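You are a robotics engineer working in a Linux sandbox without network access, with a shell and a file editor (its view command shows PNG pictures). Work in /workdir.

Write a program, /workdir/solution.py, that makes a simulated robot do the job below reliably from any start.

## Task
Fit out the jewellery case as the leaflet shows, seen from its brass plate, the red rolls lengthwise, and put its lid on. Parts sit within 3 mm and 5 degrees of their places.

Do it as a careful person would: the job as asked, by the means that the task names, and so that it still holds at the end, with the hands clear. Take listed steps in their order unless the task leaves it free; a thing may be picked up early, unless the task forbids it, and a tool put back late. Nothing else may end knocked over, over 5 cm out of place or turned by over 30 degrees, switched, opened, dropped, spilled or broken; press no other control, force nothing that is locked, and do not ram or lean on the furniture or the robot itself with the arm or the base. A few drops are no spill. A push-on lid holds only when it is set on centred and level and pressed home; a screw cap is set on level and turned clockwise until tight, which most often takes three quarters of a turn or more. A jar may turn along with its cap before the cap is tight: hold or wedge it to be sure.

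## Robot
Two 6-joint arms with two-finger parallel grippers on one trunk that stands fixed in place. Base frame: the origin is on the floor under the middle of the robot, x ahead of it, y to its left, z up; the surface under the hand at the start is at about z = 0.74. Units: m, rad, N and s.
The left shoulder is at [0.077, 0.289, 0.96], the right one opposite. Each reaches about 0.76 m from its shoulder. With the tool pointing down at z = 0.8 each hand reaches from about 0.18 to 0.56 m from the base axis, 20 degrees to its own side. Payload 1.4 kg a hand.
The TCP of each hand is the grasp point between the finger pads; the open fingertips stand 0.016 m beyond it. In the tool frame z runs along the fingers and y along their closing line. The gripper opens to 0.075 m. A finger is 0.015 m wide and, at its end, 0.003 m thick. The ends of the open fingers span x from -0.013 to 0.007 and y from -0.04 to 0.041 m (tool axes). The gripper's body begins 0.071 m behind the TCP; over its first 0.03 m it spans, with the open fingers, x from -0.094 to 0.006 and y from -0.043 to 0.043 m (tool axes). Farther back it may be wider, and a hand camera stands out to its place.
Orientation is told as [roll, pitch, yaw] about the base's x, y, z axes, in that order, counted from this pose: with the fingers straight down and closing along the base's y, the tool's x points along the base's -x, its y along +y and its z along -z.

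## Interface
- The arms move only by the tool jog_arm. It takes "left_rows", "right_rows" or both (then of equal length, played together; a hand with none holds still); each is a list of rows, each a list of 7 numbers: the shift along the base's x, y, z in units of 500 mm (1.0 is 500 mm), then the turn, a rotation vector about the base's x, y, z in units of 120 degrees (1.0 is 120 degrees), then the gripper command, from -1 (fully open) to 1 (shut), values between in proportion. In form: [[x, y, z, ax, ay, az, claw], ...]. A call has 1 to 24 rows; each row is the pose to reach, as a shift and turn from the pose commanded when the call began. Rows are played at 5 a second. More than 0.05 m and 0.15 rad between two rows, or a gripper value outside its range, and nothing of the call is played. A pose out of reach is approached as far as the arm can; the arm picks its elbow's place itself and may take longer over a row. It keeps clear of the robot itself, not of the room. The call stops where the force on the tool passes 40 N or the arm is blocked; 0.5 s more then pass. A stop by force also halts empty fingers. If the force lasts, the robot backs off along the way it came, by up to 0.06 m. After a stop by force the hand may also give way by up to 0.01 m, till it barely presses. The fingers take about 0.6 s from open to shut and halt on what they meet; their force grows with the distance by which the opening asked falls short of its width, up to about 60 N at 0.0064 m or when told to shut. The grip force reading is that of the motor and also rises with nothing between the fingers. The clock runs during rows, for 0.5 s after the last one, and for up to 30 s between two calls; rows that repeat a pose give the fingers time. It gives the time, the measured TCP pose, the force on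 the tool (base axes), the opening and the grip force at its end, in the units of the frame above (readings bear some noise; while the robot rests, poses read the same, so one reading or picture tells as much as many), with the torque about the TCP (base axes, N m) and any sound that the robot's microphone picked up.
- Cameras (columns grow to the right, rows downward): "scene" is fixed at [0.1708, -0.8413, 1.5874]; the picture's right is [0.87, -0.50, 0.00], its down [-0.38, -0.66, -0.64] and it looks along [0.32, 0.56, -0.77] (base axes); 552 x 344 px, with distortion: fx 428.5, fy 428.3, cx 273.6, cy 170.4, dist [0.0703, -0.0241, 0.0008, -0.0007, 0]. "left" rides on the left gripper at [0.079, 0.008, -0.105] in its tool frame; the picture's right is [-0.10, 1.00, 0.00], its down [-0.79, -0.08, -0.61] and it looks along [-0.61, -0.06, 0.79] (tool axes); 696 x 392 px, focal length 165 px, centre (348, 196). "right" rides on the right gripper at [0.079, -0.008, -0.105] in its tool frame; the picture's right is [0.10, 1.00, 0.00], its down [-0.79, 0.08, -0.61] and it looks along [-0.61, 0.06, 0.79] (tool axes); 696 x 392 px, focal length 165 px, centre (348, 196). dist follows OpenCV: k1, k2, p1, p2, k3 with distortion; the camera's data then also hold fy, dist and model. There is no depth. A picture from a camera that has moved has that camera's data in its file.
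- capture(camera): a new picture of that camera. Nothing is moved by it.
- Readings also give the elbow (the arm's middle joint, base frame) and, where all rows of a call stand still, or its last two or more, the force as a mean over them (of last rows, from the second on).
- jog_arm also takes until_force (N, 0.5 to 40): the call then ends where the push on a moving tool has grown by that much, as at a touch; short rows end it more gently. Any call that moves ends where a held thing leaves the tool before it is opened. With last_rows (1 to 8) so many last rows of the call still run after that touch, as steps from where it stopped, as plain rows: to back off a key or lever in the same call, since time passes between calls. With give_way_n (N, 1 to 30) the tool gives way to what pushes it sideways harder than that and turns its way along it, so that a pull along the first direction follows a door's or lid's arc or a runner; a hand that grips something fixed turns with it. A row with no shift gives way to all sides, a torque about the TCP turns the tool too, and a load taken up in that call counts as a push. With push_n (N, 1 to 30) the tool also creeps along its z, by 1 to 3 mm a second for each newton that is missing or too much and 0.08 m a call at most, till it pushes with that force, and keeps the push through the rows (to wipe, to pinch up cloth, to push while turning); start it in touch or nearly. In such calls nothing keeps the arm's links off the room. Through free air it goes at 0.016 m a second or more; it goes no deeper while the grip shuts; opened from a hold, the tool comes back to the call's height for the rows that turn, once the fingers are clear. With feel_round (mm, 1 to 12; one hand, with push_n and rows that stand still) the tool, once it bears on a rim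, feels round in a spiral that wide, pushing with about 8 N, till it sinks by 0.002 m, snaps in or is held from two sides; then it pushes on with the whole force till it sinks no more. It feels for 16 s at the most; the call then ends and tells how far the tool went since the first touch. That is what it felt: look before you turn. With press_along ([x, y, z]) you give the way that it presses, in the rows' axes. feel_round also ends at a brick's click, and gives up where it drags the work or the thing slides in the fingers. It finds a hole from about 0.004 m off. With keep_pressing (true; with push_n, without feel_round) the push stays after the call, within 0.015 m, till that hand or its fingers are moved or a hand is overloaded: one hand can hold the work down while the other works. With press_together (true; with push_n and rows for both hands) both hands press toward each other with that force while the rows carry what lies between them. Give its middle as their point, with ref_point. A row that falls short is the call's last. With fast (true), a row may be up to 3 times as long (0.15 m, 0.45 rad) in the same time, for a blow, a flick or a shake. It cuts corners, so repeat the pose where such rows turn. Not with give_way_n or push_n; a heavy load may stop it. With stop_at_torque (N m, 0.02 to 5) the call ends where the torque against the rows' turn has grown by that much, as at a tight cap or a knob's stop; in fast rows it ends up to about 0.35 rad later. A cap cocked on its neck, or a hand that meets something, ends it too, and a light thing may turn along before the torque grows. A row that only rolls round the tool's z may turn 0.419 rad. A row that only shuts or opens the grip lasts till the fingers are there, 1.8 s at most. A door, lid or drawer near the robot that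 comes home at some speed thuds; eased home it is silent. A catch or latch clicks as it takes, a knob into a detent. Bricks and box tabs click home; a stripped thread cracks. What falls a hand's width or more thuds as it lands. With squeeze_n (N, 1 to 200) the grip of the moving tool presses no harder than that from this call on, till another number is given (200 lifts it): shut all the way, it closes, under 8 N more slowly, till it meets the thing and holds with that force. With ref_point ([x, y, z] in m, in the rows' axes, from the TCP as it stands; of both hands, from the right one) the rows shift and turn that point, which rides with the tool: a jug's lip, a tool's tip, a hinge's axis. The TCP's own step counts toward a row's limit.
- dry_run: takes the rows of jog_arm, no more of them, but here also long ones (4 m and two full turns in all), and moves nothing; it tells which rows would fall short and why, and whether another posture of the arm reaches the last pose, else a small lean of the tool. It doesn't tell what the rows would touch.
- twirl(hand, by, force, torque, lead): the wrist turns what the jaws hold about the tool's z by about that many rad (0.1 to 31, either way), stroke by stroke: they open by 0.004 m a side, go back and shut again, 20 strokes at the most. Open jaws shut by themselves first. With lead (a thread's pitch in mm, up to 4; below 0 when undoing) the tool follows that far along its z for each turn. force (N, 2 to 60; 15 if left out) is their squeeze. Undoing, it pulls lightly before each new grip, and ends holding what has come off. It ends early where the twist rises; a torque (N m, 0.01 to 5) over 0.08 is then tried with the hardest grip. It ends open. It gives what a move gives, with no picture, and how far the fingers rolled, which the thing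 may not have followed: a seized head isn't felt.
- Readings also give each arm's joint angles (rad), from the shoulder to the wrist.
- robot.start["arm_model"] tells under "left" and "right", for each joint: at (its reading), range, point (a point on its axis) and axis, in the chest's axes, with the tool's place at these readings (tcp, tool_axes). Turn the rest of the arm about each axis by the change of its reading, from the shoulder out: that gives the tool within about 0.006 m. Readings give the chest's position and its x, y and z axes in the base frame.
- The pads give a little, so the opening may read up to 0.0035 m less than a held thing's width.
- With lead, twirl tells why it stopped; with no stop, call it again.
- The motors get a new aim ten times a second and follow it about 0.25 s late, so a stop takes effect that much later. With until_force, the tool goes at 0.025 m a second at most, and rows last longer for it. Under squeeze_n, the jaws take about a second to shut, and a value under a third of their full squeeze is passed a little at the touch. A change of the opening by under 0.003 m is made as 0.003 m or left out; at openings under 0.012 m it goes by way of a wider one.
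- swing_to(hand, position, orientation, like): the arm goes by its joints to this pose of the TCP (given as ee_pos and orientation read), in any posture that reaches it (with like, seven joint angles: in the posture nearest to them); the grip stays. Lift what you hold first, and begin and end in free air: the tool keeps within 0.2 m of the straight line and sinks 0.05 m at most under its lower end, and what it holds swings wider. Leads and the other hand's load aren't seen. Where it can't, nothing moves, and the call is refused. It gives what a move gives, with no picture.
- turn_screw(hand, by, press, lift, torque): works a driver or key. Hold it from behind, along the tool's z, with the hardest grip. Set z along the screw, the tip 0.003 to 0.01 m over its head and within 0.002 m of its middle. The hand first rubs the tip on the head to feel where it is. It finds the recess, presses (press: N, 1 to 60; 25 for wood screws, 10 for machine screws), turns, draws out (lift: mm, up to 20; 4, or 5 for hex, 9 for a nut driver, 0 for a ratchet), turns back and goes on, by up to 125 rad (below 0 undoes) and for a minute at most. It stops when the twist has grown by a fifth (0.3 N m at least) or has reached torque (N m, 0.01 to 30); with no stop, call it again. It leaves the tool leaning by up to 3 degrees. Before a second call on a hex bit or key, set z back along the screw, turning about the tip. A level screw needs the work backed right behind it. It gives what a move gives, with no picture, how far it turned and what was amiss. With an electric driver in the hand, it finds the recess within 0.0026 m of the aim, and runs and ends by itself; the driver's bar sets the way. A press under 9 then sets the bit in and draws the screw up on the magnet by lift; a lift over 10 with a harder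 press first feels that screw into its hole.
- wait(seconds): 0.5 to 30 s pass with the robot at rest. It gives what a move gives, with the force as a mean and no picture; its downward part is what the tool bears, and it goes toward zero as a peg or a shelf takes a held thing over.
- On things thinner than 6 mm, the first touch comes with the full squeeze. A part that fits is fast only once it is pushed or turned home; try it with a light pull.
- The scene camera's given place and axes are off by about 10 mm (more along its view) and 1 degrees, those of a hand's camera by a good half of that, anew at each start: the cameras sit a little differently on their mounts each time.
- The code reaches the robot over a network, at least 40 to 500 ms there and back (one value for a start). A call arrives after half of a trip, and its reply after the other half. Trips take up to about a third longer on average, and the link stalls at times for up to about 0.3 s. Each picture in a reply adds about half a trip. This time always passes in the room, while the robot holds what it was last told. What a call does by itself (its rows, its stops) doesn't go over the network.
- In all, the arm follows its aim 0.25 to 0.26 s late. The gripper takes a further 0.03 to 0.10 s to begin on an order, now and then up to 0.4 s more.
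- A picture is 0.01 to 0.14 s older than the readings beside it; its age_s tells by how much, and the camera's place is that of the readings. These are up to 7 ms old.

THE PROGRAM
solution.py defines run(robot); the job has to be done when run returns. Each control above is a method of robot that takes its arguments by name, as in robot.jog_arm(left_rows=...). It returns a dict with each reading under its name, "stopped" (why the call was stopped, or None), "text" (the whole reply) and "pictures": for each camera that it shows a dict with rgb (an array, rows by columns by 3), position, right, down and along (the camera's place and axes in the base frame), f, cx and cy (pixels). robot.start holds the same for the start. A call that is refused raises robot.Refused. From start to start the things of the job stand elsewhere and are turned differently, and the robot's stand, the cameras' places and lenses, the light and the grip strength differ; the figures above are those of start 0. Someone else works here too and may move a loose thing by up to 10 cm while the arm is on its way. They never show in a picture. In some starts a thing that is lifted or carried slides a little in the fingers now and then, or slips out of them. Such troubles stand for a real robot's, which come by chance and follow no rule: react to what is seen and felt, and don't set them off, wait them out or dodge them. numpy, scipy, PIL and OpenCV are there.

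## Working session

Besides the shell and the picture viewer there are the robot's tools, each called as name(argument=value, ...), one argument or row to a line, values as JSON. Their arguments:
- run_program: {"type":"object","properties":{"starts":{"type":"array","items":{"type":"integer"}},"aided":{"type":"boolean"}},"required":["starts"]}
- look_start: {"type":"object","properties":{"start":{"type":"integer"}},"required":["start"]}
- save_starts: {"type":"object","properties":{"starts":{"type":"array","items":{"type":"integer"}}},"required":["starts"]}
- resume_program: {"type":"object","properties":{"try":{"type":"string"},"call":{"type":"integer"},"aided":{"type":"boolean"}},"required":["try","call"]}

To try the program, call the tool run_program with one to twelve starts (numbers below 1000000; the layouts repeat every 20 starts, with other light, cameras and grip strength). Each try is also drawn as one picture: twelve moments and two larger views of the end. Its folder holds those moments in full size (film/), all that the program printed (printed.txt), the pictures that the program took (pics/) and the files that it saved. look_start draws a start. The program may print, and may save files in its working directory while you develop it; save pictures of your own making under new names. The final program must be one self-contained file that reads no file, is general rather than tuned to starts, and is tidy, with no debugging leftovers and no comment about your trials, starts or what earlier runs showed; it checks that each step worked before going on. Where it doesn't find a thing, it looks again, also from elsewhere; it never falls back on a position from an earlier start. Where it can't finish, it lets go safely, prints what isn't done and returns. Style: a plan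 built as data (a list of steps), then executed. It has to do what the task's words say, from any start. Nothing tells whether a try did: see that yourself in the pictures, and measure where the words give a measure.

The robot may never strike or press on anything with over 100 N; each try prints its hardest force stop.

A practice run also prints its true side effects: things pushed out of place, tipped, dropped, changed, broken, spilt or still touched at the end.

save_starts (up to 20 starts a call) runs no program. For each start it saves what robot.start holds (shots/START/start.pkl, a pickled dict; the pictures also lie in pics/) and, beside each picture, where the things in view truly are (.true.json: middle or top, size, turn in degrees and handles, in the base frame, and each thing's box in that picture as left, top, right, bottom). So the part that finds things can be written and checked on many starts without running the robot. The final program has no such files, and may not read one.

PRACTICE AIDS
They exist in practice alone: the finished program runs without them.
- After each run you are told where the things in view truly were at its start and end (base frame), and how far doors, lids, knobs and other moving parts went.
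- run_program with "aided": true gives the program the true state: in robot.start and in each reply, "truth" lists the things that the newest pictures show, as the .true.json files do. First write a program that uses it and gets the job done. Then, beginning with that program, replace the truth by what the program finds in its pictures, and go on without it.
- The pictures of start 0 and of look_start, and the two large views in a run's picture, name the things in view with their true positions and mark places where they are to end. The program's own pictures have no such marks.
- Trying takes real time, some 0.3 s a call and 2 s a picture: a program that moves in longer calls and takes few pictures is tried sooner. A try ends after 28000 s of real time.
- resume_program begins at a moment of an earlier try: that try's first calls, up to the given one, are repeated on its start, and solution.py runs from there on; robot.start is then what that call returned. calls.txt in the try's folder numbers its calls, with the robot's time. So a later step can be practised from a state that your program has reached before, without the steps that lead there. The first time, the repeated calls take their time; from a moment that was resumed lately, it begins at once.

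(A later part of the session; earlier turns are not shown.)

```bash
cd /workdir; cat src/e_plan.py src/h_main.py; cat dev/build.sh
```

```text
# ---------------------------------------------------------------- choosing grasps and places

@dataclass(frozen=True)
class Handling:
    """How a kind of part is held; lengths are in mm, angles in degrees."""

    width: float          # between the fingers
    open_to: float        # on the way to it
    loosen_to: float      # to let go
    squeeze: float        # N
    weight: float         # N
    tip_height: float     # of the fingertips over its underside
    headings: tuple       # of the hand on it
    spots: tuple          # along it, where the hand may hold it to fit it
    other_spots: tuple    # where it may also be held to be brought nearer
    slant: tuple          # along its x and y, so that one corner leads the way into the seat
    aside: tuple          # of its place toward that corner, while that dips in
    slack: float = 5.5    # by which it may seem to be off its seat when it is home


HANDLING = {
    LONG: Handling(5, 30, 22, 60, 0.1, 11.5, (0, 180), (-14, -8, -46), (-74, -60, 0, 14, 46), (0, 0), (-0.3, 0)),
    SHORT: Handling(5, 30, 22, 60, 0.1, 11.5, (0, 180), (22, -24, -32), (-46, 0), (0, 0), (-0.3, 0)),
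    LID: Handling(19, 55, 45, 60, 2.3, 30.5, tuple(range(0, 360, 15)), (0,), (), (2, 2.8), (2.2, 2.2)),
    **dict.fromkeys(PADS, Handling(53, 75, 66, 25, 0.2, 17.5, (0, 90, 180, 270), (0,), (), (7, 7), (-3.5, -3.5), 9)),
    **dict.fromkeys(LYING.values(), Handling(24, 46, 46, 40, 0.1, -1.5, (0, 180), (-20, 20), (0,), (0, 0), (0, 0))),
}
TRUNK_X = 0.172    # the hands keep ahead of the robot's own body
LEANS = (-38, -30, -20, -10, 0, 10, 17, 24, 30, 35, 39, 44)
CAMERA_BODY = corners((-22, -22, -24), (22, 22, 2)) * MM


@dataclass(eq=False)
class Thing:
    """A thing on the table; one that stands in another keeps its pose relative to that."""

    shape: Shape
    local: np.ndarray
    holder: "Thing" = None

    @property
    def pose(self):
        return self.local if self.holder is None else self.holder.pose @ self.local

    def put(self, pose, holder=None):
        self.local = nudge(twist_of(pose if holder is None else inverse(holder.pose) @ pose))
        self.holder = holder


@dataclass
class Transfer:
    """One arm takes a part by a grasp (the tool's pose on it) to its seat, or to a spot on the table.

    With a second grasp, the spot is in the air, and the other arm takes the part over there.
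    """

    arm: Arm
    cost: float
    grasp: np.ndarray
    approach: np.ndarray
    seat: np.ndarray = None
    spot: np.ndarray = None
    second_grasp: np.ndarray = None


def alike(shape, pose):
    """The poses in which the shape looks the same."""
    return [pose @ upright(0, 0, 0, turn) for turn in np.arange(0, 2 * math.pi - 0.01, shape.period)]


def grasps(shape, fitting):
    """(cost, grasp, approach) for the ways to hold a part, either to fit it or only to bring it nearer.

    A far part may be approached a little askew; it squares up as the fingers shut.
    """
    how = HANDLING[shape]
    spots, skews = how.spots, [(0, 0)]
    if not fitting and shape is not LID:
        spots = how.spots + how.other_spots
        skews += [(0, roll) for roll in (-5, 5, -10, 10, -15, 15)]
        skews += [(twist, roll) for twist in (-12, 12) for roll in (0, -7, 7) if shape in PADS]
    for heading, (rank, spot), lean, (twist, roll) in itertools.product(how.headings, enumerate(spots), LEANS, skews):
        pinch = rot((0, 0, heading * DEG)) @ (spot, 0, how.tip_height + 7 * (math.cos(lean * DEG) + abs(math.sin(lean * DEG)))) * MM
        cost = ((lean - 10) / (22 if fitting else 30)) ** 2 + (abs(lean) > 30) + 0.3 * min(rank, 3)
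        cost += abs(roll) / 2 + abs(twist) / 6 + (abs(math.cos(heading * DEG)) if shape is LID else 0)
        turns = tool_turn(heading * DEG, lean * DEG), tool_turn((heading + twist) * DEG, lean * DEG, roll * DEG)
        yield cost, *(frame(pinch - turn[:, 2] * (TIP - 7 * MM), turn) for turn in turns)


def leading_corner(shape, seat, grasp):
    """The signs of x and y of the corner that goes in first.

    A pad's points to the case's middle, the lid's to the camera, and a divider's away from the wrist.
    """
    toward = (apply(inverse(seat), (1 * MM, 0, 0)) if shape in PADS else
              apply(grasp, (0.08, 0.001, -0.1)) if shape is LID else grasp[:3, 2])
    return np.where(toward[:2] < 0, -1.0, 1.0)


def slanted(shape, corner, height, share=1.0):
    """A part's pose over its seat, with a share of its slant and its leading corner at that height."""
    slant = np.array(HANDLING[shape].slant) * corner * share * DEG
    turn = rot((-slant[1], slant[0], 0))
    return frame(UP * (height - turn[2, :2] @ (corner * shape.size[:2] / 2)), turn)


def strain(arm, tool):
    """A cost for working at this pose, from how near the arm is to its limits there and a little above."""
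    margin = arm.margin(tool)
    if margin > 0.06:
        margin = min(margin, arm.margin(raised(tool, 0.06)))
    return math.inf if margin <= 0.06 else (0.15 / margin) ** 2


def distances(points, things):
    """How far each point is from the nearest of the things."""
    least = np.full(len(points), math.inf)
    for thing in things:
        local, boxes = apply(inverse(thing.pose), points)[:, None], thing.shape.boxes
        least = np.minimum(least, np.linalg.norm(local - np.clip(local, boxes[:, 0], boxes[:, 1]), axis=2).min(1))
    return least


def clearance(points, things):
    return distances(points, things).min()


def crowding(arm, tool, opening, things):
    """A cost for how near the open hand comes to the table and the things."""
    clouds = hand_parts(opening) + [apply(arm.mount, CAMERA_BODY)]
    points = [apply(tool, ((cloud[:, None] + cloud) / 2).reshape(-1, 3)) for cloud in clouds]
    room = min(clearance(np.vstack(points), things), np.vstack(points[2:])[:, 2].min() - TABLE_Z,
               np.vstack(points[:2])[:, 2].min() - TABLE_Z + 6 * MM, np.vstack(points)[:, 0].min() - TRUNK_X)
    return 12 * max(1 - room / (14 * MM), 0) ** 2


def seat_options(arms, shape, seat, case, neighbours):
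    """Every way to hold a part over its seat, the easiest first."""
    options = []
    for arm, turned, (cost, grasp, _) in itertools.product(arms, alike(shape, seat), grasps(shape, True)):
        tool = case.pose @ turned @ grasp
        cost += strain(arm, tool) / 2
        if cost < math.inf:
            entering = slanted(shape, leading_corner(shape, turned, grasp), 5 * MM, 1.3)
            cost += strain(arm, case.pose @ turned @ entering @ grasp) / 2
        if cost < math.inf:
            tips = apply(tool, [(0, side * HANDLING[shape].loosen_to * MM / 2, TIP) for side in (-1, 1)])
            cost += 1.5 * (clearance(tips, neighbours) < 6 * MM)
            options.append(Transfer(arm, cost, grasp, grasp, seat=turned))
    return sorted(options, key=lambda option: option.cost)


def with_pick(options, shape, pose, things, keep):
    """The best few of the options, with the cost of taking the part at this pose added."""
    reached = sorted((replace(option, cost=option.cost + strain(option.arm, pose @ option.approach)) for option in options),
                     key=lambda option: option.cost)
    near = [thing for thing in things if np.linalg.norm((thing.pose - pose)[:2, 3]) < 0.32]
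    best = []
    for option in reached:
        if option.cost == math.inf or len(best) == keep and option.cost >= best[-1].cost:
            break
        option.cost += crowding(option.arm, pose @ option.approach, HANDLING[shape].open_to * MM, near)
        best = sorted(best + [option], key=lambda option: option.cost)[:keep]
    return best


def free_spots(shape, things, area):
    """(cost, pose) for the places within the area (low and high x, y) where the part can stand free."""
    low, high = area
    rim = np.array(list(itertools.product(np.linspace(-0.5, 0.5, 9), (-0.5, 0, 0.5), (0.2,)))) * shape.size
    for x, y, yaw in itertools.product(np.arange(low[0] + 0.01, high[0], 0.03), np.arange(low[1], high[1], 0.03),
                                       np.arange(0, shape.period - 0.01, 22.5 * DEG)):
        pose = upright(x, y, TABLE_Z, yaw)
        points = apply(pose, rim)
        if (points[:, :2] > low).all() and (points[:, :2] < high).all():
            room = clearance(points, things)
            if room > 16 * MM:
                yield (20 * MM / room) ** 2 + 8 * max(0.33 - points[:, 0].min(), 0), pose


def shunning(options, failed):
    """The options, dearer where they are like a transfer that has failed."""
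    return [replace(option, cost=option.cost + 2 * sum(
        bad.arm is option.arm and abs(bad.grasp - option.grasp).max() < 0.2 for bad in failed)) for option in options]


def plan_transfer(arms, part, seat, case, things, area, failed):
    """The easiest way to bring a part to its seat: straight there, or first to a spot that suits better."""
    shape, others = part.shape, [thing for thing in things if thing is not part]
    pads = [thing for thing in others if thing.holder is case and thing.shape in PADS]
    options = seat_options(arms, shape, seat, case, pads)
    turn = yaw_of(inverse(case.pose) @ part.pose)
    straight = [replace(option, cost=option.cost + 0.12 * abs(wrap(yaw_of(option.seat) - turn))) for option in options]
    best = min(with_pick(shunning(straight, failed), shape, part.pose, others, 1), default=None)
    limit = best.cost - 3.5 if best else math.inf
    if not options or limit < options[0].cost + 1:
        return best
    takes = [take for arm in arms for take in with_pick(
        shunning([Transfer(arm, *way) for way in grasps(shape, False)], failed), shape, part.pose, others, 8)]
    handy = [option for option in options if option.cost < options[0].cost + 1.2][:24]
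    for cost, spot in sorted(free_spots(shape, others, area), key=lambda entry: entry[0]):
        puts = [replace(take, cost=take.cost + cost + strain(take.arm, turned @ take.grasp), spot=turned)
                for take in takes if take.cost + cost + options[0].cost < limit for turned in alike(shape, spot)]
        put = min(puts, key=lambda option: option.cost, default=None)
        if put is None or put.cost + options[0].cost >= limit:
            continue
        put.cost += crowding(put.arm, put.spot @ put.grasp, HANDLING[shape].open_to * MM, others)
        for onward in with_pick(handy, shape, spot, others, 1):
            if put.cost + onward.cost < limit:
                best, limit = put, put.cost + onward.cost - 0.15
    return best


def plan_handover(arms, part, things, failed):
    """The easiest way to take a lying divider by its edges and offer its faces to the other hand."""
    takes = shunning([Transfer(arm, *way) for arm in arms for way in grasps(part.shape, False)], failed)
    options = []
    for take in with_pick(takes, part.shape, part.pose, [thing for thing in things if thing is not part], 16):
        taker, ahead = next(arm for arm in arms if arm is not take.arm), np.sign(take.grasp[0, 0])
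        second = frame((take.grasp[0, 3] + ahead * 46 * MM, 0, TIP + 3 * MM), tool_turn(math.acos(ahead)))
        if abs(second[0, 3]) > part.shape.size[0] / 2 - 20 * MM:
            continue
        for x, yaw, roll in itertools.product((0.32, 0.4), np.arange(0, 360, 20) * DEG, (-0.85, -0.65, 0.65, 0.85)):
            pose = frame((x, 0, TABLE_Z + 0.13), rot((0, 0, yaw)) @ rot((roll, 0, 0)))
            spot = pose @ inverse(FALLEN)
            tools = [(take.arm, spot @ take.grasp), (taker, pose @ second)]
            if all(tool[2, 2] < -0.3 and tool[1, 2] * np.sign(arm.model.base[1]) < -0.4 for arm, tool in tools):
                cost = sum(strain(arm, tool @ frame((0, 0, -back))) for arm, tool in tools for back in (0, 0.08))
                options.append(replace(take, cost=take.cost + cost, spot=spot, second_grasp=second))
    return min((option for option in options if option.cost < math.inf), key=lambda option: option.cost, default=None)


# ---------------------------------------------------------------- the plan

@dataclass
class Step:
    title: str
    action: object
    arguments: tuple = ()


def fit_part(bench, shape, seat):
    """Bring the handiest loose part of this shape to a seat in the case."""
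    loose = [thing for thing in bench.things if thing.shape is shape and thing.holder is not bench.case]
    Fitting(bench, min(loose, key=lambda thing: np.linalg.norm(thing.pose[:3, 3] - bench.right.model.base)), seat).run()


def clear_hands(bench):
    for arm in bench.arms:
        bench.park(arm)


def make_plan():
    """The leaflet's steps; seats are in the case's frame, with the brass plate at -y."""
    seats = [("long divider", LONG, upright(0, 0, FLOOR)),
             ("left short divider", SHORT, upright(-PITCH, 0, FLOOR, 90 * DEG)),
             ("right short divider", SHORT, upright(PITCH, 0, FLOOR, 90 * DEG)),
             ("green cushion, back middle", GREEN, upright(0, PITCH, FLOOR)),
             ("red pad, back left", RED, upright(-2 * PITCH, PITCH, FLOOR)),
             ("red pad, back right", RED, upright(2 * PITCH, PITCH, FLOOR)),
             ("blue pad, front left", BLUE, upright(-2 * PITCH, -PITCH, FLOOR)),
             ("blue pad, front right", BLUE, upright(2 * PITCH, -PITCH, FLOOR)),
             ("lid", LID, upright(0, 0, LEDGE + 1 * MM))]
    return [Step("find the case and its parts", Bench.survey, ({CASE: 1, LID: 1, RACK: 1, RED: 2, GREEN: 1, BLUE: 2},)),
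            Step("find the brass plate", Bench.face_case),
            *(Step("fit the " + title, fit_part, (shape, seat)) for title, shape, seat in seats),
            Step("take the hands clear", clear_hands)]


def run(robot):
    bench, plan = Bench(robot), make_plan()
    for index, step in enumerate(plan):
        try:
            step.action(bench, *step.arguments)
        except Trouble as trouble:
            print(f"Stopped: {trouble}. Not done: " + "; ".join(left.title for left in plan[index:]))
            with contextlib.suppress(Trouble):
                clear_hands(bench)
            return
        print("Done:", step.title)
#!/bin/bash
cd /workdir; if [ "$1" = final ]; then cat src/*.py > solution.py; else cat src/*.py dev/hooks.py $1 > solution.py; fi; python -c "import solution"; wc -l solution.py
```

```bash
cd /workdir; cat src/a_geom.py src/d_arm.py
```

```text
import contextlib
import itertools
import math
from dataclasses import dataclass, field, replace

import cv2
import numpy as np
from scipy import ndimage
from scipy.optimize import least_squares
from scipy.spatial.transform import Rotation

MM = 0.001
DEG = math.pi / 180
TABLE_Z = 0.74
UP = np.array([0.0, 0.0, 1.0])
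TOOL_DOWN = np.diag([-1.0, 1.0, -1.0])


# ---------------------------------------------------------------- geometry

def rot(vector):
    return cv2.Rodrigues(np.asarray(vector, float))[0]


def rotvec(matrix):
    return Rotation.from_matrix(matrix).as_rotvec()


def frame(position=(0, 0, 0), matrix=None):
    pose = np.eye(4)
    pose[:3, 3] = position
    if matrix is not None:
        pose[:3, :3] = matrix
    return pose


def upright(x, y, z, yaw=0.0):
    return frame((x, y, z), rot((0, 0, yaw)))


def inverse(pose):
    return frame(-pose[:3, :3].T @ pose[:3, 3], pose[:3, :3].T)


def apply(pose, points):
    return np.asarray(points, float) @ pose[:3, :3].T + pose[:3, 3]


def nudge(twist):
    """The pose of a shift and a rotation vector, six numbers in all."""
    return frame(twist[:3], rot(twist[3:]))


def twist_of(pose):
    return np.concatenate([pose[:3, 3], rotvec(pose[:3, :3])])


def shifted(pose, shift):
    return frame(pose[:3, 3] + shift, pose[:3, :3])


def raised(pose, height):
    return shifted(pose, UP * height)


def yaw_of(pose):
    return math.atan2(pose[1, 0], pose[0, 0])


def tilt_of(pose):
    return math.acos(np.clip(pose[2, 2], -1, 1))


def unit(vectors):
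    return vectors / np.maximum(np.linalg.norm(vectors, axis=-1, keepdims=True), 1e-12)


def wrap(angle, period=2 * math.pi):
    return (angle + period / 2) % period - period / 2


class Kinematics:
    """Forward and closed-form inverse kinematics of one arm, from the robot's own arm model."""

    JOINTS = [0, 1, 3, 4, 5, 6]
    HOME = np.array([0, 0, 1, 1, 1, 0]) * math.pi / 2    # arm ahead, tool straight down

    def __init__(self, model, chest):
        self.zero = np.array(model["at"])[self.JOINTS]
        self.limits = np.array(model["range"])[self.JOINTS]
        self.points = np.array(model["point"])[self.JOINTS] + chest
        self.axes = unit(np.array(model["axis"])[self.JOINTS])
        self.tool = frame(np.array(model["tcp"]) + chest, rot(rotvec(np.array(model["tool_axes"]).T)))
        self.tool, self.axes, self.points = self.chain(self.HOME)
        self.zero = self.HOME
        self.base = self.points[0]
        wrist = np.array([*self.points[5, :2], self.points[4, 2]])
        self.wrist_in_tool = apply(inverse(self.tool), wrist)
        self.links = [(b - a)[[0, 2]] for a, b in zip(self.points[1:4], [*self.points[2:4], wrist])]

    def chain(self, q):
        """The tool's pose, and each joint's axis and a point on it."""
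        matrix, shift, axes, points = np.eye(3), np.zeros(3), [], []
        for axis, point, angle in zip(self.axes, self.points, q - self.zero):
            axes.append(matrix @ axis)
            points.append(matrix @ point + shift)
            matrix = matrix @ rot(axis * angle)
            shift = points[-1] - matrix @ point
        return frame(shift, matrix) @ self.tool, np.array(axes), np.array(points)

    def forward(self, q):
        return self.chain(q)[0]

    def jacobian(self, q):
        pose, axes, points = self.chain(q)
        return np.vstack([np.cross(axes, pose[:3, 3] - points).T, axes.T])

    def solve(self, pose):
        """Joint angles with the elbow up, or None where the pose is too far away."""
        wrist = apply(pose, self.wrist_in_tool) - self.base
        bearing = math.atan2(wrist[1], wrist[0])
        local = rot((0, 0, -bearing)) @ pose[:3, :3] @ self.tool[:3, :3].T
        pitch = math.atan2(local[0, 2], local[2, 2])
        side = -math.asin(np.clip(local[1, 2], -1, 1))
        roll = math.atan2(local[1, 0], local[1, 1])
        upper, fore, hand = (math.hypot(*link) for link in self.links)
        shoulder = self.points[1] - self.base
        out = math.hypot(wrist[0], wrist[1]) - shoulder[0] + hand * math.sin(pitch)
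        high = wrist[2] - shoulder[2] + hand * math.cos(pitch)
        cosine = (out ** 2 + high ** 2 - upper ** 2 - fore ** 2) / (2 * upper * fore)
        if abs(cosine) >= 1:
            return None
        bend = math.acos(cosine)
        lean = math.atan2(out, high) - math.atan2(fore * math.sin(bend), upper + fore * cosine)
        q2 = lean - math.atan2(*self.links[0])
        q3 = lean + bend - math.atan2(*self.links[1]) - q2
        return self.HOME + [bearing * np.sign(self.axes[0, 2]), q2, q3, pitch - q2 - q3,
                            side * np.sign(self.axes[4, 0]), roll * np.sign(self.axes[5, 2])]

    def margin(self, q):
        """How far, in rad, the joints are from their limits and the elbow from straight."""
        if q is None:
            return -1.0
        bend = q[2] - self.HOME[2] + math.atan2(*self.links[1]) - math.atan2(*self.links[0])
        return min((q - self.limits[:, 0]).min(), (self.limits[:, 1] - q).min(), 0.5 * (bend - 0.22))


# ---------------------------------------------------------------- one arm

OPEN = 75 * MM
TIP = 16 * MM                                         # the fingertips beyond the TCP
LAG = np.array([5, 23, 14, 10, 12, 8]) * 1e-3         # by how much friction makes each joint trail its command
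STIFFNESS = np.array([80, 80, 80, 10, 10, 10])        # of the joints, in N m a rad
SHOULDER = np.array([0, 1, 0, 0, 0, 0])
WRIST = np.array([0, 0, 0, 1, 1, 1])
SHAKE = np.repeat((2.0, -1.7, 1.4, -1.2, 1.0, -0.8, 0.0), 2)    # a dying wobble, in units of that lag
FINGER = [np.array(part) * MM for part in (
    [(7, 0, 16), (7, 2.5, 16), (-6, 0, 16), (7, 7.5, -13), (7, 0, -13), (-27, 0, -13)],
    [(7, 7.5, -13), (7, 0, -13), (-27, 0, -13), (7, 26, -56), (7, 0, -56), (-70, 0, -56)])]
PALM = np.vstack([corners((-74, -66, -71), (9, 66, -55)), corners((-94, -43, -100), (6, 43, -71))]) * MM


class Trouble(Exception):
    """A step did not work."""


def claw_for(opening):
    return float(np.clip(1 - 2 * opening / OPEN, -1, 1))


def hand_parts(opening):
    """The fingers and the palm as convex clouds of points in the tool's frame."""
    return [(part + (0, opening / 2, 0)) * (1, side, 1) for part in FINGER for side in (-1, 1)] + [PALM]


def split_turn(matrix):
    """A tool's orientation as a heading and a lean (a level rotation vector) under that heading."""
    x, y, z, w = Rotation.from_matrix(matrix @ TOOL_DOWN).as_quat()
    heading = 2 * math.atan2(z, w)
    return heading, rotvec(rot((0, 0, -heading)) @ matrix @ TOOL_DOWN)


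def tool_turn(heading, lean=0.0, roll=0.0):
    """The tool's orientation; with a lean above zero the fingers point away from the camera."""
    return rot((0, 0, heading)) @ rot((roll, 0, 0)) @ rot((0, -lean, 0)) @ TOOL_DOWN


class Arm:
    """An arm with its gripper and camera. Poses are true ones, joint angles are as the motors read them."""

    def __init__(self, robot, side):
        self.robot, self.side, self.reply = robot, side, robot.start
        self.model = Kinematics(robot.start["arm_model"][side], np.array(robot.start["chest position"]))
        self.offsets, self.skew = np.zeros(6), np.eye(4)    # what the readings miss, at the joints and the tool
        self.bias, self.lag = np.zeros(6), LAG               # what the commands add against sag and friction
        self.command, self.claw, self.squeeze, self.load = self.read_pose(), -1.0, 200.0, 0.0
        picture = robot.start["pictures"][side]
        self.given_mount = self.mount = inverse(self.command) @ self.given_camera(picture)
        colours = picture["rgb"][:len(picture["rgb"]) // 2].reshape(-1, 3) + 1.0
        light = colours.mean(1)
        self.white = np.median((colours / light[:, None])[light >= np.percentile(light, 70)], 0)

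    # ---- readings

    def read_pose(self):
        turn = Rotation.from_euler("xyz", self.reply[self.side + "_orientation"]).as_matrix()
        return frame(self.reply[self.side + "_ee_pos"], turn @ TOOL_DOWN)

    def joints_at(self, read_pose):
        solved = self.model.solve(read_pose)
        read = np.array(self.reply[self.side + "_joint angles"])[self.model.JOINTS]
        return read if solved is None else 0.65 * solved + 0.35 * read

    @property
    def joints(self):
        return self.joints_at(self.read_pose())

    @property
    def pose(self):
        return self.forward(self.joints)

    @property
    def opening(self):
        return self.reply[self.side + "_grip_width"]

    def forward(self, joints):
        return self.model.forward(joints + self.offsets) @ self.skew

    def solve(self, pose):
        joints = self.model.solve(pose @ inverse(self.skew))
        return None if joints is None else joints - self.offsets

    def margin(self, pose):
        return self.model.margin(self.solve(pose))

    # ---- pictures

    @staticmethod
    def given_camera(picture):
        axes = np.array([picture["right"], picture["down"], picture["along"]]).T
        return frame(picture["position"], rot(rotvec(axes)))

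    def look(self):
        picture = self.robot.capture(camera=self.side)["pictures"][self.side]
        view = View((picture["rgb"] / self.white).astype(np.float32), picture["f"],
                    (picture["cx"] - 0.5, picture["cy"] - 0.5))
        view.joints = self.joints_at(self.given_camera(picture) @ inverse(self.given_mount))
        view.opening = self.opening
        return self.situate(view)

    def situate(self, view):
        """Give a view of this arm its camera's pose, and mark what the hand covers."""
        view.tool = self.forward(view.joints)
        view.camera = view.tool @ self.mount
        view.covered[:] = 0
        for part in hand_parts(view.opening):
            view.cover(apply(view.tool, part))
        return view

    def find_mount(self, views):
        """Where the camera sits on the hand, from the open fingers, which all its pictures share."""
        mean = View(np.mean([view.image for view in views], 0), views[0].focal, views[0].centre)
        spread = (4 * MM, 4 * MM, 8 * MM, 0.007, 0.007, 0.007)
        fits = (mean.fit(FINGERS, frame((0, 0, depth)) @ inverse(self.given_mount), spread, about=np.eye(4))
                for depth in (0, -8 * MM, 8 * MM))
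        self.mount = inverse(max(fits, key=lambda fit: fit.share).pose)

    # ---- moving

    def play(self, commands):
        """Command these joint angles in turn, with sag made up for, in as few calls as their number allows."""
        poses, last = [], self.command
        for joints in commands:
            joints = joints + self.bias + self.load * self.model.jacobian(joints)[2] / STIFFNESS
            pose = self.model.forward(np.clip(joints, self.model.limits[:, 0] + 0.01, self.model.limits[:, 1] - 0.01))
            step = twist_of(inverse(last) @ pose)
            count = int(max(np.linalg.norm(step[:3]) / 0.048, np.linalg.norm(step[3:]) / 0.145)) + 1
            poses += [last @ nudge(step * k / count) for k in range(1, count)] + [pose]
            last = pose
        for first in range(0, len(poses), 24):
            batch = poses[first:first + 24]
            rows = [[*((pose[:3, 3] - self.command[:3, 3]) / 0.5).tolist(),
                     *(rotvec(pose[:3, :3] @ self.command[:3, :3].T) / (120 * DEG)).tolist(), self.claw]
                    for pose in batch]
            try:
                self.reply = self.robot.jog_arm(**{self.side + "_rows": rows}, squeeze_n=self.squeeze)
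            except self.robot.Refused as refusal:
                raise Trouble(f"a move of the {self.side} arm was refused: {refusal}") from None
            if self.reply["stopped"] or "out of reach" in self.reply["text"]:
                reason = self.reply["stopped"] or "out of reach"
                self.reset()
                raise Trouble(f"the {self.side} arm's move ended early: {reason}")
            self.command = batch[-1]

    def follow(self, path):
        """Go through these joint angles, with each command ahead by what friction takes."""
        leads = self.lag * np.tanh(np.diff([self.joints, *path], axis=0) / 0.002)
        self.play(np.vstack([path + leads, path[-1] + np.outer((1, 1, 0), leads[-1])]))

    def learn(self, path):
        """Correct sag and friction by what the joints have missed that went slowly but far along this path."""
        if len(path) > 2 and abs(path[-1] - path[-2]).max() < 0.06:
            way = path[-1] - path[-3]
            ways = np.sign(way) * (abs(way) > LAG) * (1 - WRIST)
            miss = np.clip(path[-1] - self.joints, -0.012, 0.012) * abs(ways)
            self.bias = np.where(ways, np.clip(self.bias + 0.25 * miss, -0.5 * LAG, 0.5 * LAG), self.bias)
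            self.lag = np.clip(self.lag + 0.25 * miss * ways, 0.6 * LAG, 1.5 * LAG)

    def stretch(self, start, goal, pace):
        """Joint angles along a straight way, turning the way round that the wrist allows."""
        first, last = self.solve(start), self.solve(goal)
        if self.model.margin(last) < 0:
            raise Trouble(f"the {self.side} arm does not reach {goal[:3, 3].round(3)}")
        (heading, lean), (end_heading, end_lean) = split_turn(start[:3, :3]), split_turn(goal[:3, :3])
        rough = 0 if first is None else (last - first)[[0, 5]] @ np.sign(self.model.axes[[0, 5], 2])
        turn = rough + wrap(end_heading - heading - rough)
        way = goal[:3, 3] - start[:3, 3]
        count = int(max(np.linalg.norm(way) / pace, math.hypot(turn, *(end_lean - lean)) / 0.12)) + 1
        stations, path = [0], [self.joints if first is None else first]
        for station in range(1, count + 1):
            share = station / count
            matrix = rot((0, 0, heading + share * turn)) @ rot(lean + share * (end_lean - lean)) @ TOOL_DOWN
            joints = self.solve(frame(start[:3, 3] + share * way, matrix))
            if station == count or self.model.margin(joints) > 0.02:
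                stations.append(station)
                path.append(joints)
        return np.array([np.interp(range(1, count + 1), stations, angles) for angles in zip(*path)]).T

    def move(self, *poses, pace=0.03):
        stops = [self.pose, *poses]
        path = [joints for a, b in zip(stops, stops[1:]) for joints in self.stretch(a, b, pace)]
        self.follow(path)
        self.learn(path)

    def travel(self, goal, height, front):
        """Go over the things with the TCP at that height, and turn only nearer to the robot than x = front."""
        start = self.pose
        ends = [raised(pose, max(height - pose[2, 3], 0)) for pose in (start, goal)]
        step = twist_of(inverse(ends[0]) @ ends[1])
        far = np.linalg.norm(step[:3]) > 0.06 or np.linalg.norm(step[3:]) > 0.3
        inner = [shifted(pose, (front - pose[0, 3], 0, 0)) for pose in ends if far and pose[0, 3] > front + 0.01]
        self.move(*(pose for pose in (ends[0], *inner, ends[1]) if self.margin(pose) > 0), goal)

    def rates(self, joints, point):
        """How each joint moves and turns a point that rides with the tool."""
        rates = self.model.jacobian(joints + self.offsets)
        return np.vstack([rates[:3] + np.cross(rates[3:].T, point - self.forward(joints)[:3, 3]).T, rates[3:]])

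    def small_move(self, grasp, goal, start=None, lift=True):
        """Joint angles that give the held part the goal's place and heading, by the wrist and the shoulder's lift.

        Without that lift, the part's height is left to itself.
        """
        joints, hold = self.joints if start is None else start, inverse(grasp)
        wanted, free = ([0, 1, 2, 5], [1, 3, 4, 5]) if lift else ([0, 1, 5], [3, 4, 5])
        for _ in range(3):
            part = self.forward(joints) @ hold
            rates = self.rates(joints, part[:3, 3])[np.ix_(wanted, free)]
            miss = np.append((goal - part)[:3, 3], UP * wrap(yaw_of(goal) - yaw_of(part)))[wanted]
            joints[free] += np.clip(np.linalg.lstsq(rates, miss, rcond=0.01)[0], -0.1, 0.1)
        return joints

    def shake_to(self, joints):
        """Bring the wrist to these angles in free air: a dying wobble leaves it in the middle of its friction."""
        self.play(np.where(WRIST, joints + np.outer(SHAKE, LAG), self.joints))
        miss = (joints - self.joints) * WRIST
        self.bias = np.clip(self.bias + miss * np.clip(abs(miss) / 0.012, 0.2, 0.7), -2 * LAG, 2 * LAG)

    def lower(self, point, depth):
        """Lower a point that rides with the tool by the shoulder alone: that far, or till it rests on something."""
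        start = self.joints
        rate = -self.rates(start, point)[2, 1]
        turn, lead = SHOULDER * depth / rate, SHOULDER * self.lag * np.sign(depth / rate)
        self.play(start + lead + np.outer((0.25, 0.5, 0.75, 1, 1, 1), turn))
        for more in (1.3, 1.6):
            if (start + turn - self.joints)[1] * rate * np.sign(depth) > 3 * MM:
                self.play([start + turn + more * lead] * 2)
        self.relax()

    def press(self, joints, point, forces):
        """Ease toward these angles, the wrist trembling free of its friction, and push at a point with each force."""
        start = self.joints
        shares = np.minimum(np.arange(1, len(forces) + 1) / 3, 1)[:, None]
        tremble = np.append(1.7 * (-1) ** np.arange(len(forces) - 1), 0)[:, None] * LAG * WRIST
        lead = self.lag * np.tanh((joints - start) / 0.002) * (1 - WRIST)
        give = forces @ self.rates(start, point)[:3] / STIFFNESS
        self.play(start + shares * (joints - start) + lead + tremble + give)

    def relax(self):
        """Let the arm rest where it is, pressing on nothing."""
        self.play([self.joints] * 2)

    def grip(self, opening, squeeze=200.0, load=0.0):
        self.claw, self.squeeze, self.load = claw_for(opening), squeeze, load
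        self.play([self.joints] * 7)

    def rise(self, height):
        """Go straight up by that much, or as far as the arm reaches."""
        poses = [raised(self.pose, share * height) for share in (1, 0.7, 0.4)]
        for pose in [pose for pose in poses if self.margin(pose) > 0.02][:1]:
            self.move(pose, pace=0.01)

    def reset(self):
        """Make the commanded pose known again after a move that has ended early."""
        self.command = self.read_pose()
        if not self.reply["stopped"]:
            angles = Rotation.from_matrix(self.command[:3, :3] @ TOOL_DOWN).as_euler("xyz")
            with contextlib.suppress(self.robot.Refused):
                self.reply = self.robot.swing_to(hand=self.side, position=self.command[:3, 3].tolist(),
                                                 orientation=angles.tolist())


def calibrate(arms, records):
    """Fit what the arms' readings miss, so that each thing stands level in one place in all views.

    A record is (arm, view, shape, sighting).
    """
    shapes = list(dict.fromkeys(shape for _, _, shape, _ in records))
    places = [max((fit for _, _, seen, fit in records if seen is shape), key=lambda fit: fit.count).pose
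              for shape in shapes]
    least = np.diag(np.array([0.8 * MM] * 3 + [0.004] * 3) ** 2)
    terms = []
    for arm, view, shape, fit in records:
        doubt = np.linalg.inv(fit.certainty + np.eye(6)) + least * (np.linalg.norm((view.camera - fit.pose)[:3, 3]) / 0.22) ** 2
        terms.append((arms.index(arm), view.joints, arm.mount @ inverse(view.camera) @ fit.pose, shapes.index(shape),
                      np.linalg.cholesky(np.linalg.inv(doubt)).T))
    usual = np.tile([0.04] * 6 + [1.5 * MM] * 3 + [0.012] * 3, len(arms))

    def misses(values):
        errors, spots = values[:len(usual)].reshape(-1, 12), values[len(usual):].reshape(-1, 3)
        skews = [nudge(error[6:]) for error in errors]
        intos = [inverse(upright(x, y, TABLE_Z, yaw)) for x, y, yaw in spots]
        rows = [weight @ twist_of(intos[thing] @ arms[k].model.forward(joints + errors[k, :6]) @ skews[k] @ local)
                for k, joints, local, thing, weight in terms]
        return np.concatenate([row / (1 + row @ row / 30) ** 0.35 for row in rows] + [values[:len(usual)] / usual])

    start = np.concatenate([np.append(arm.offsets, twist_of(arm.skew)) for arm in arms]
                           + [(*place[:2, 3], yaw_of(place)) for place in places])
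    values = least_squares(misses, start, x_scale="jac", max_nfev=25).x
    for arm, error in zip(arms, values[:len(usual)].reshape(-1, 12)):
        arm.offsets, arm.skew = error[:6], nudge(error[6:])
```

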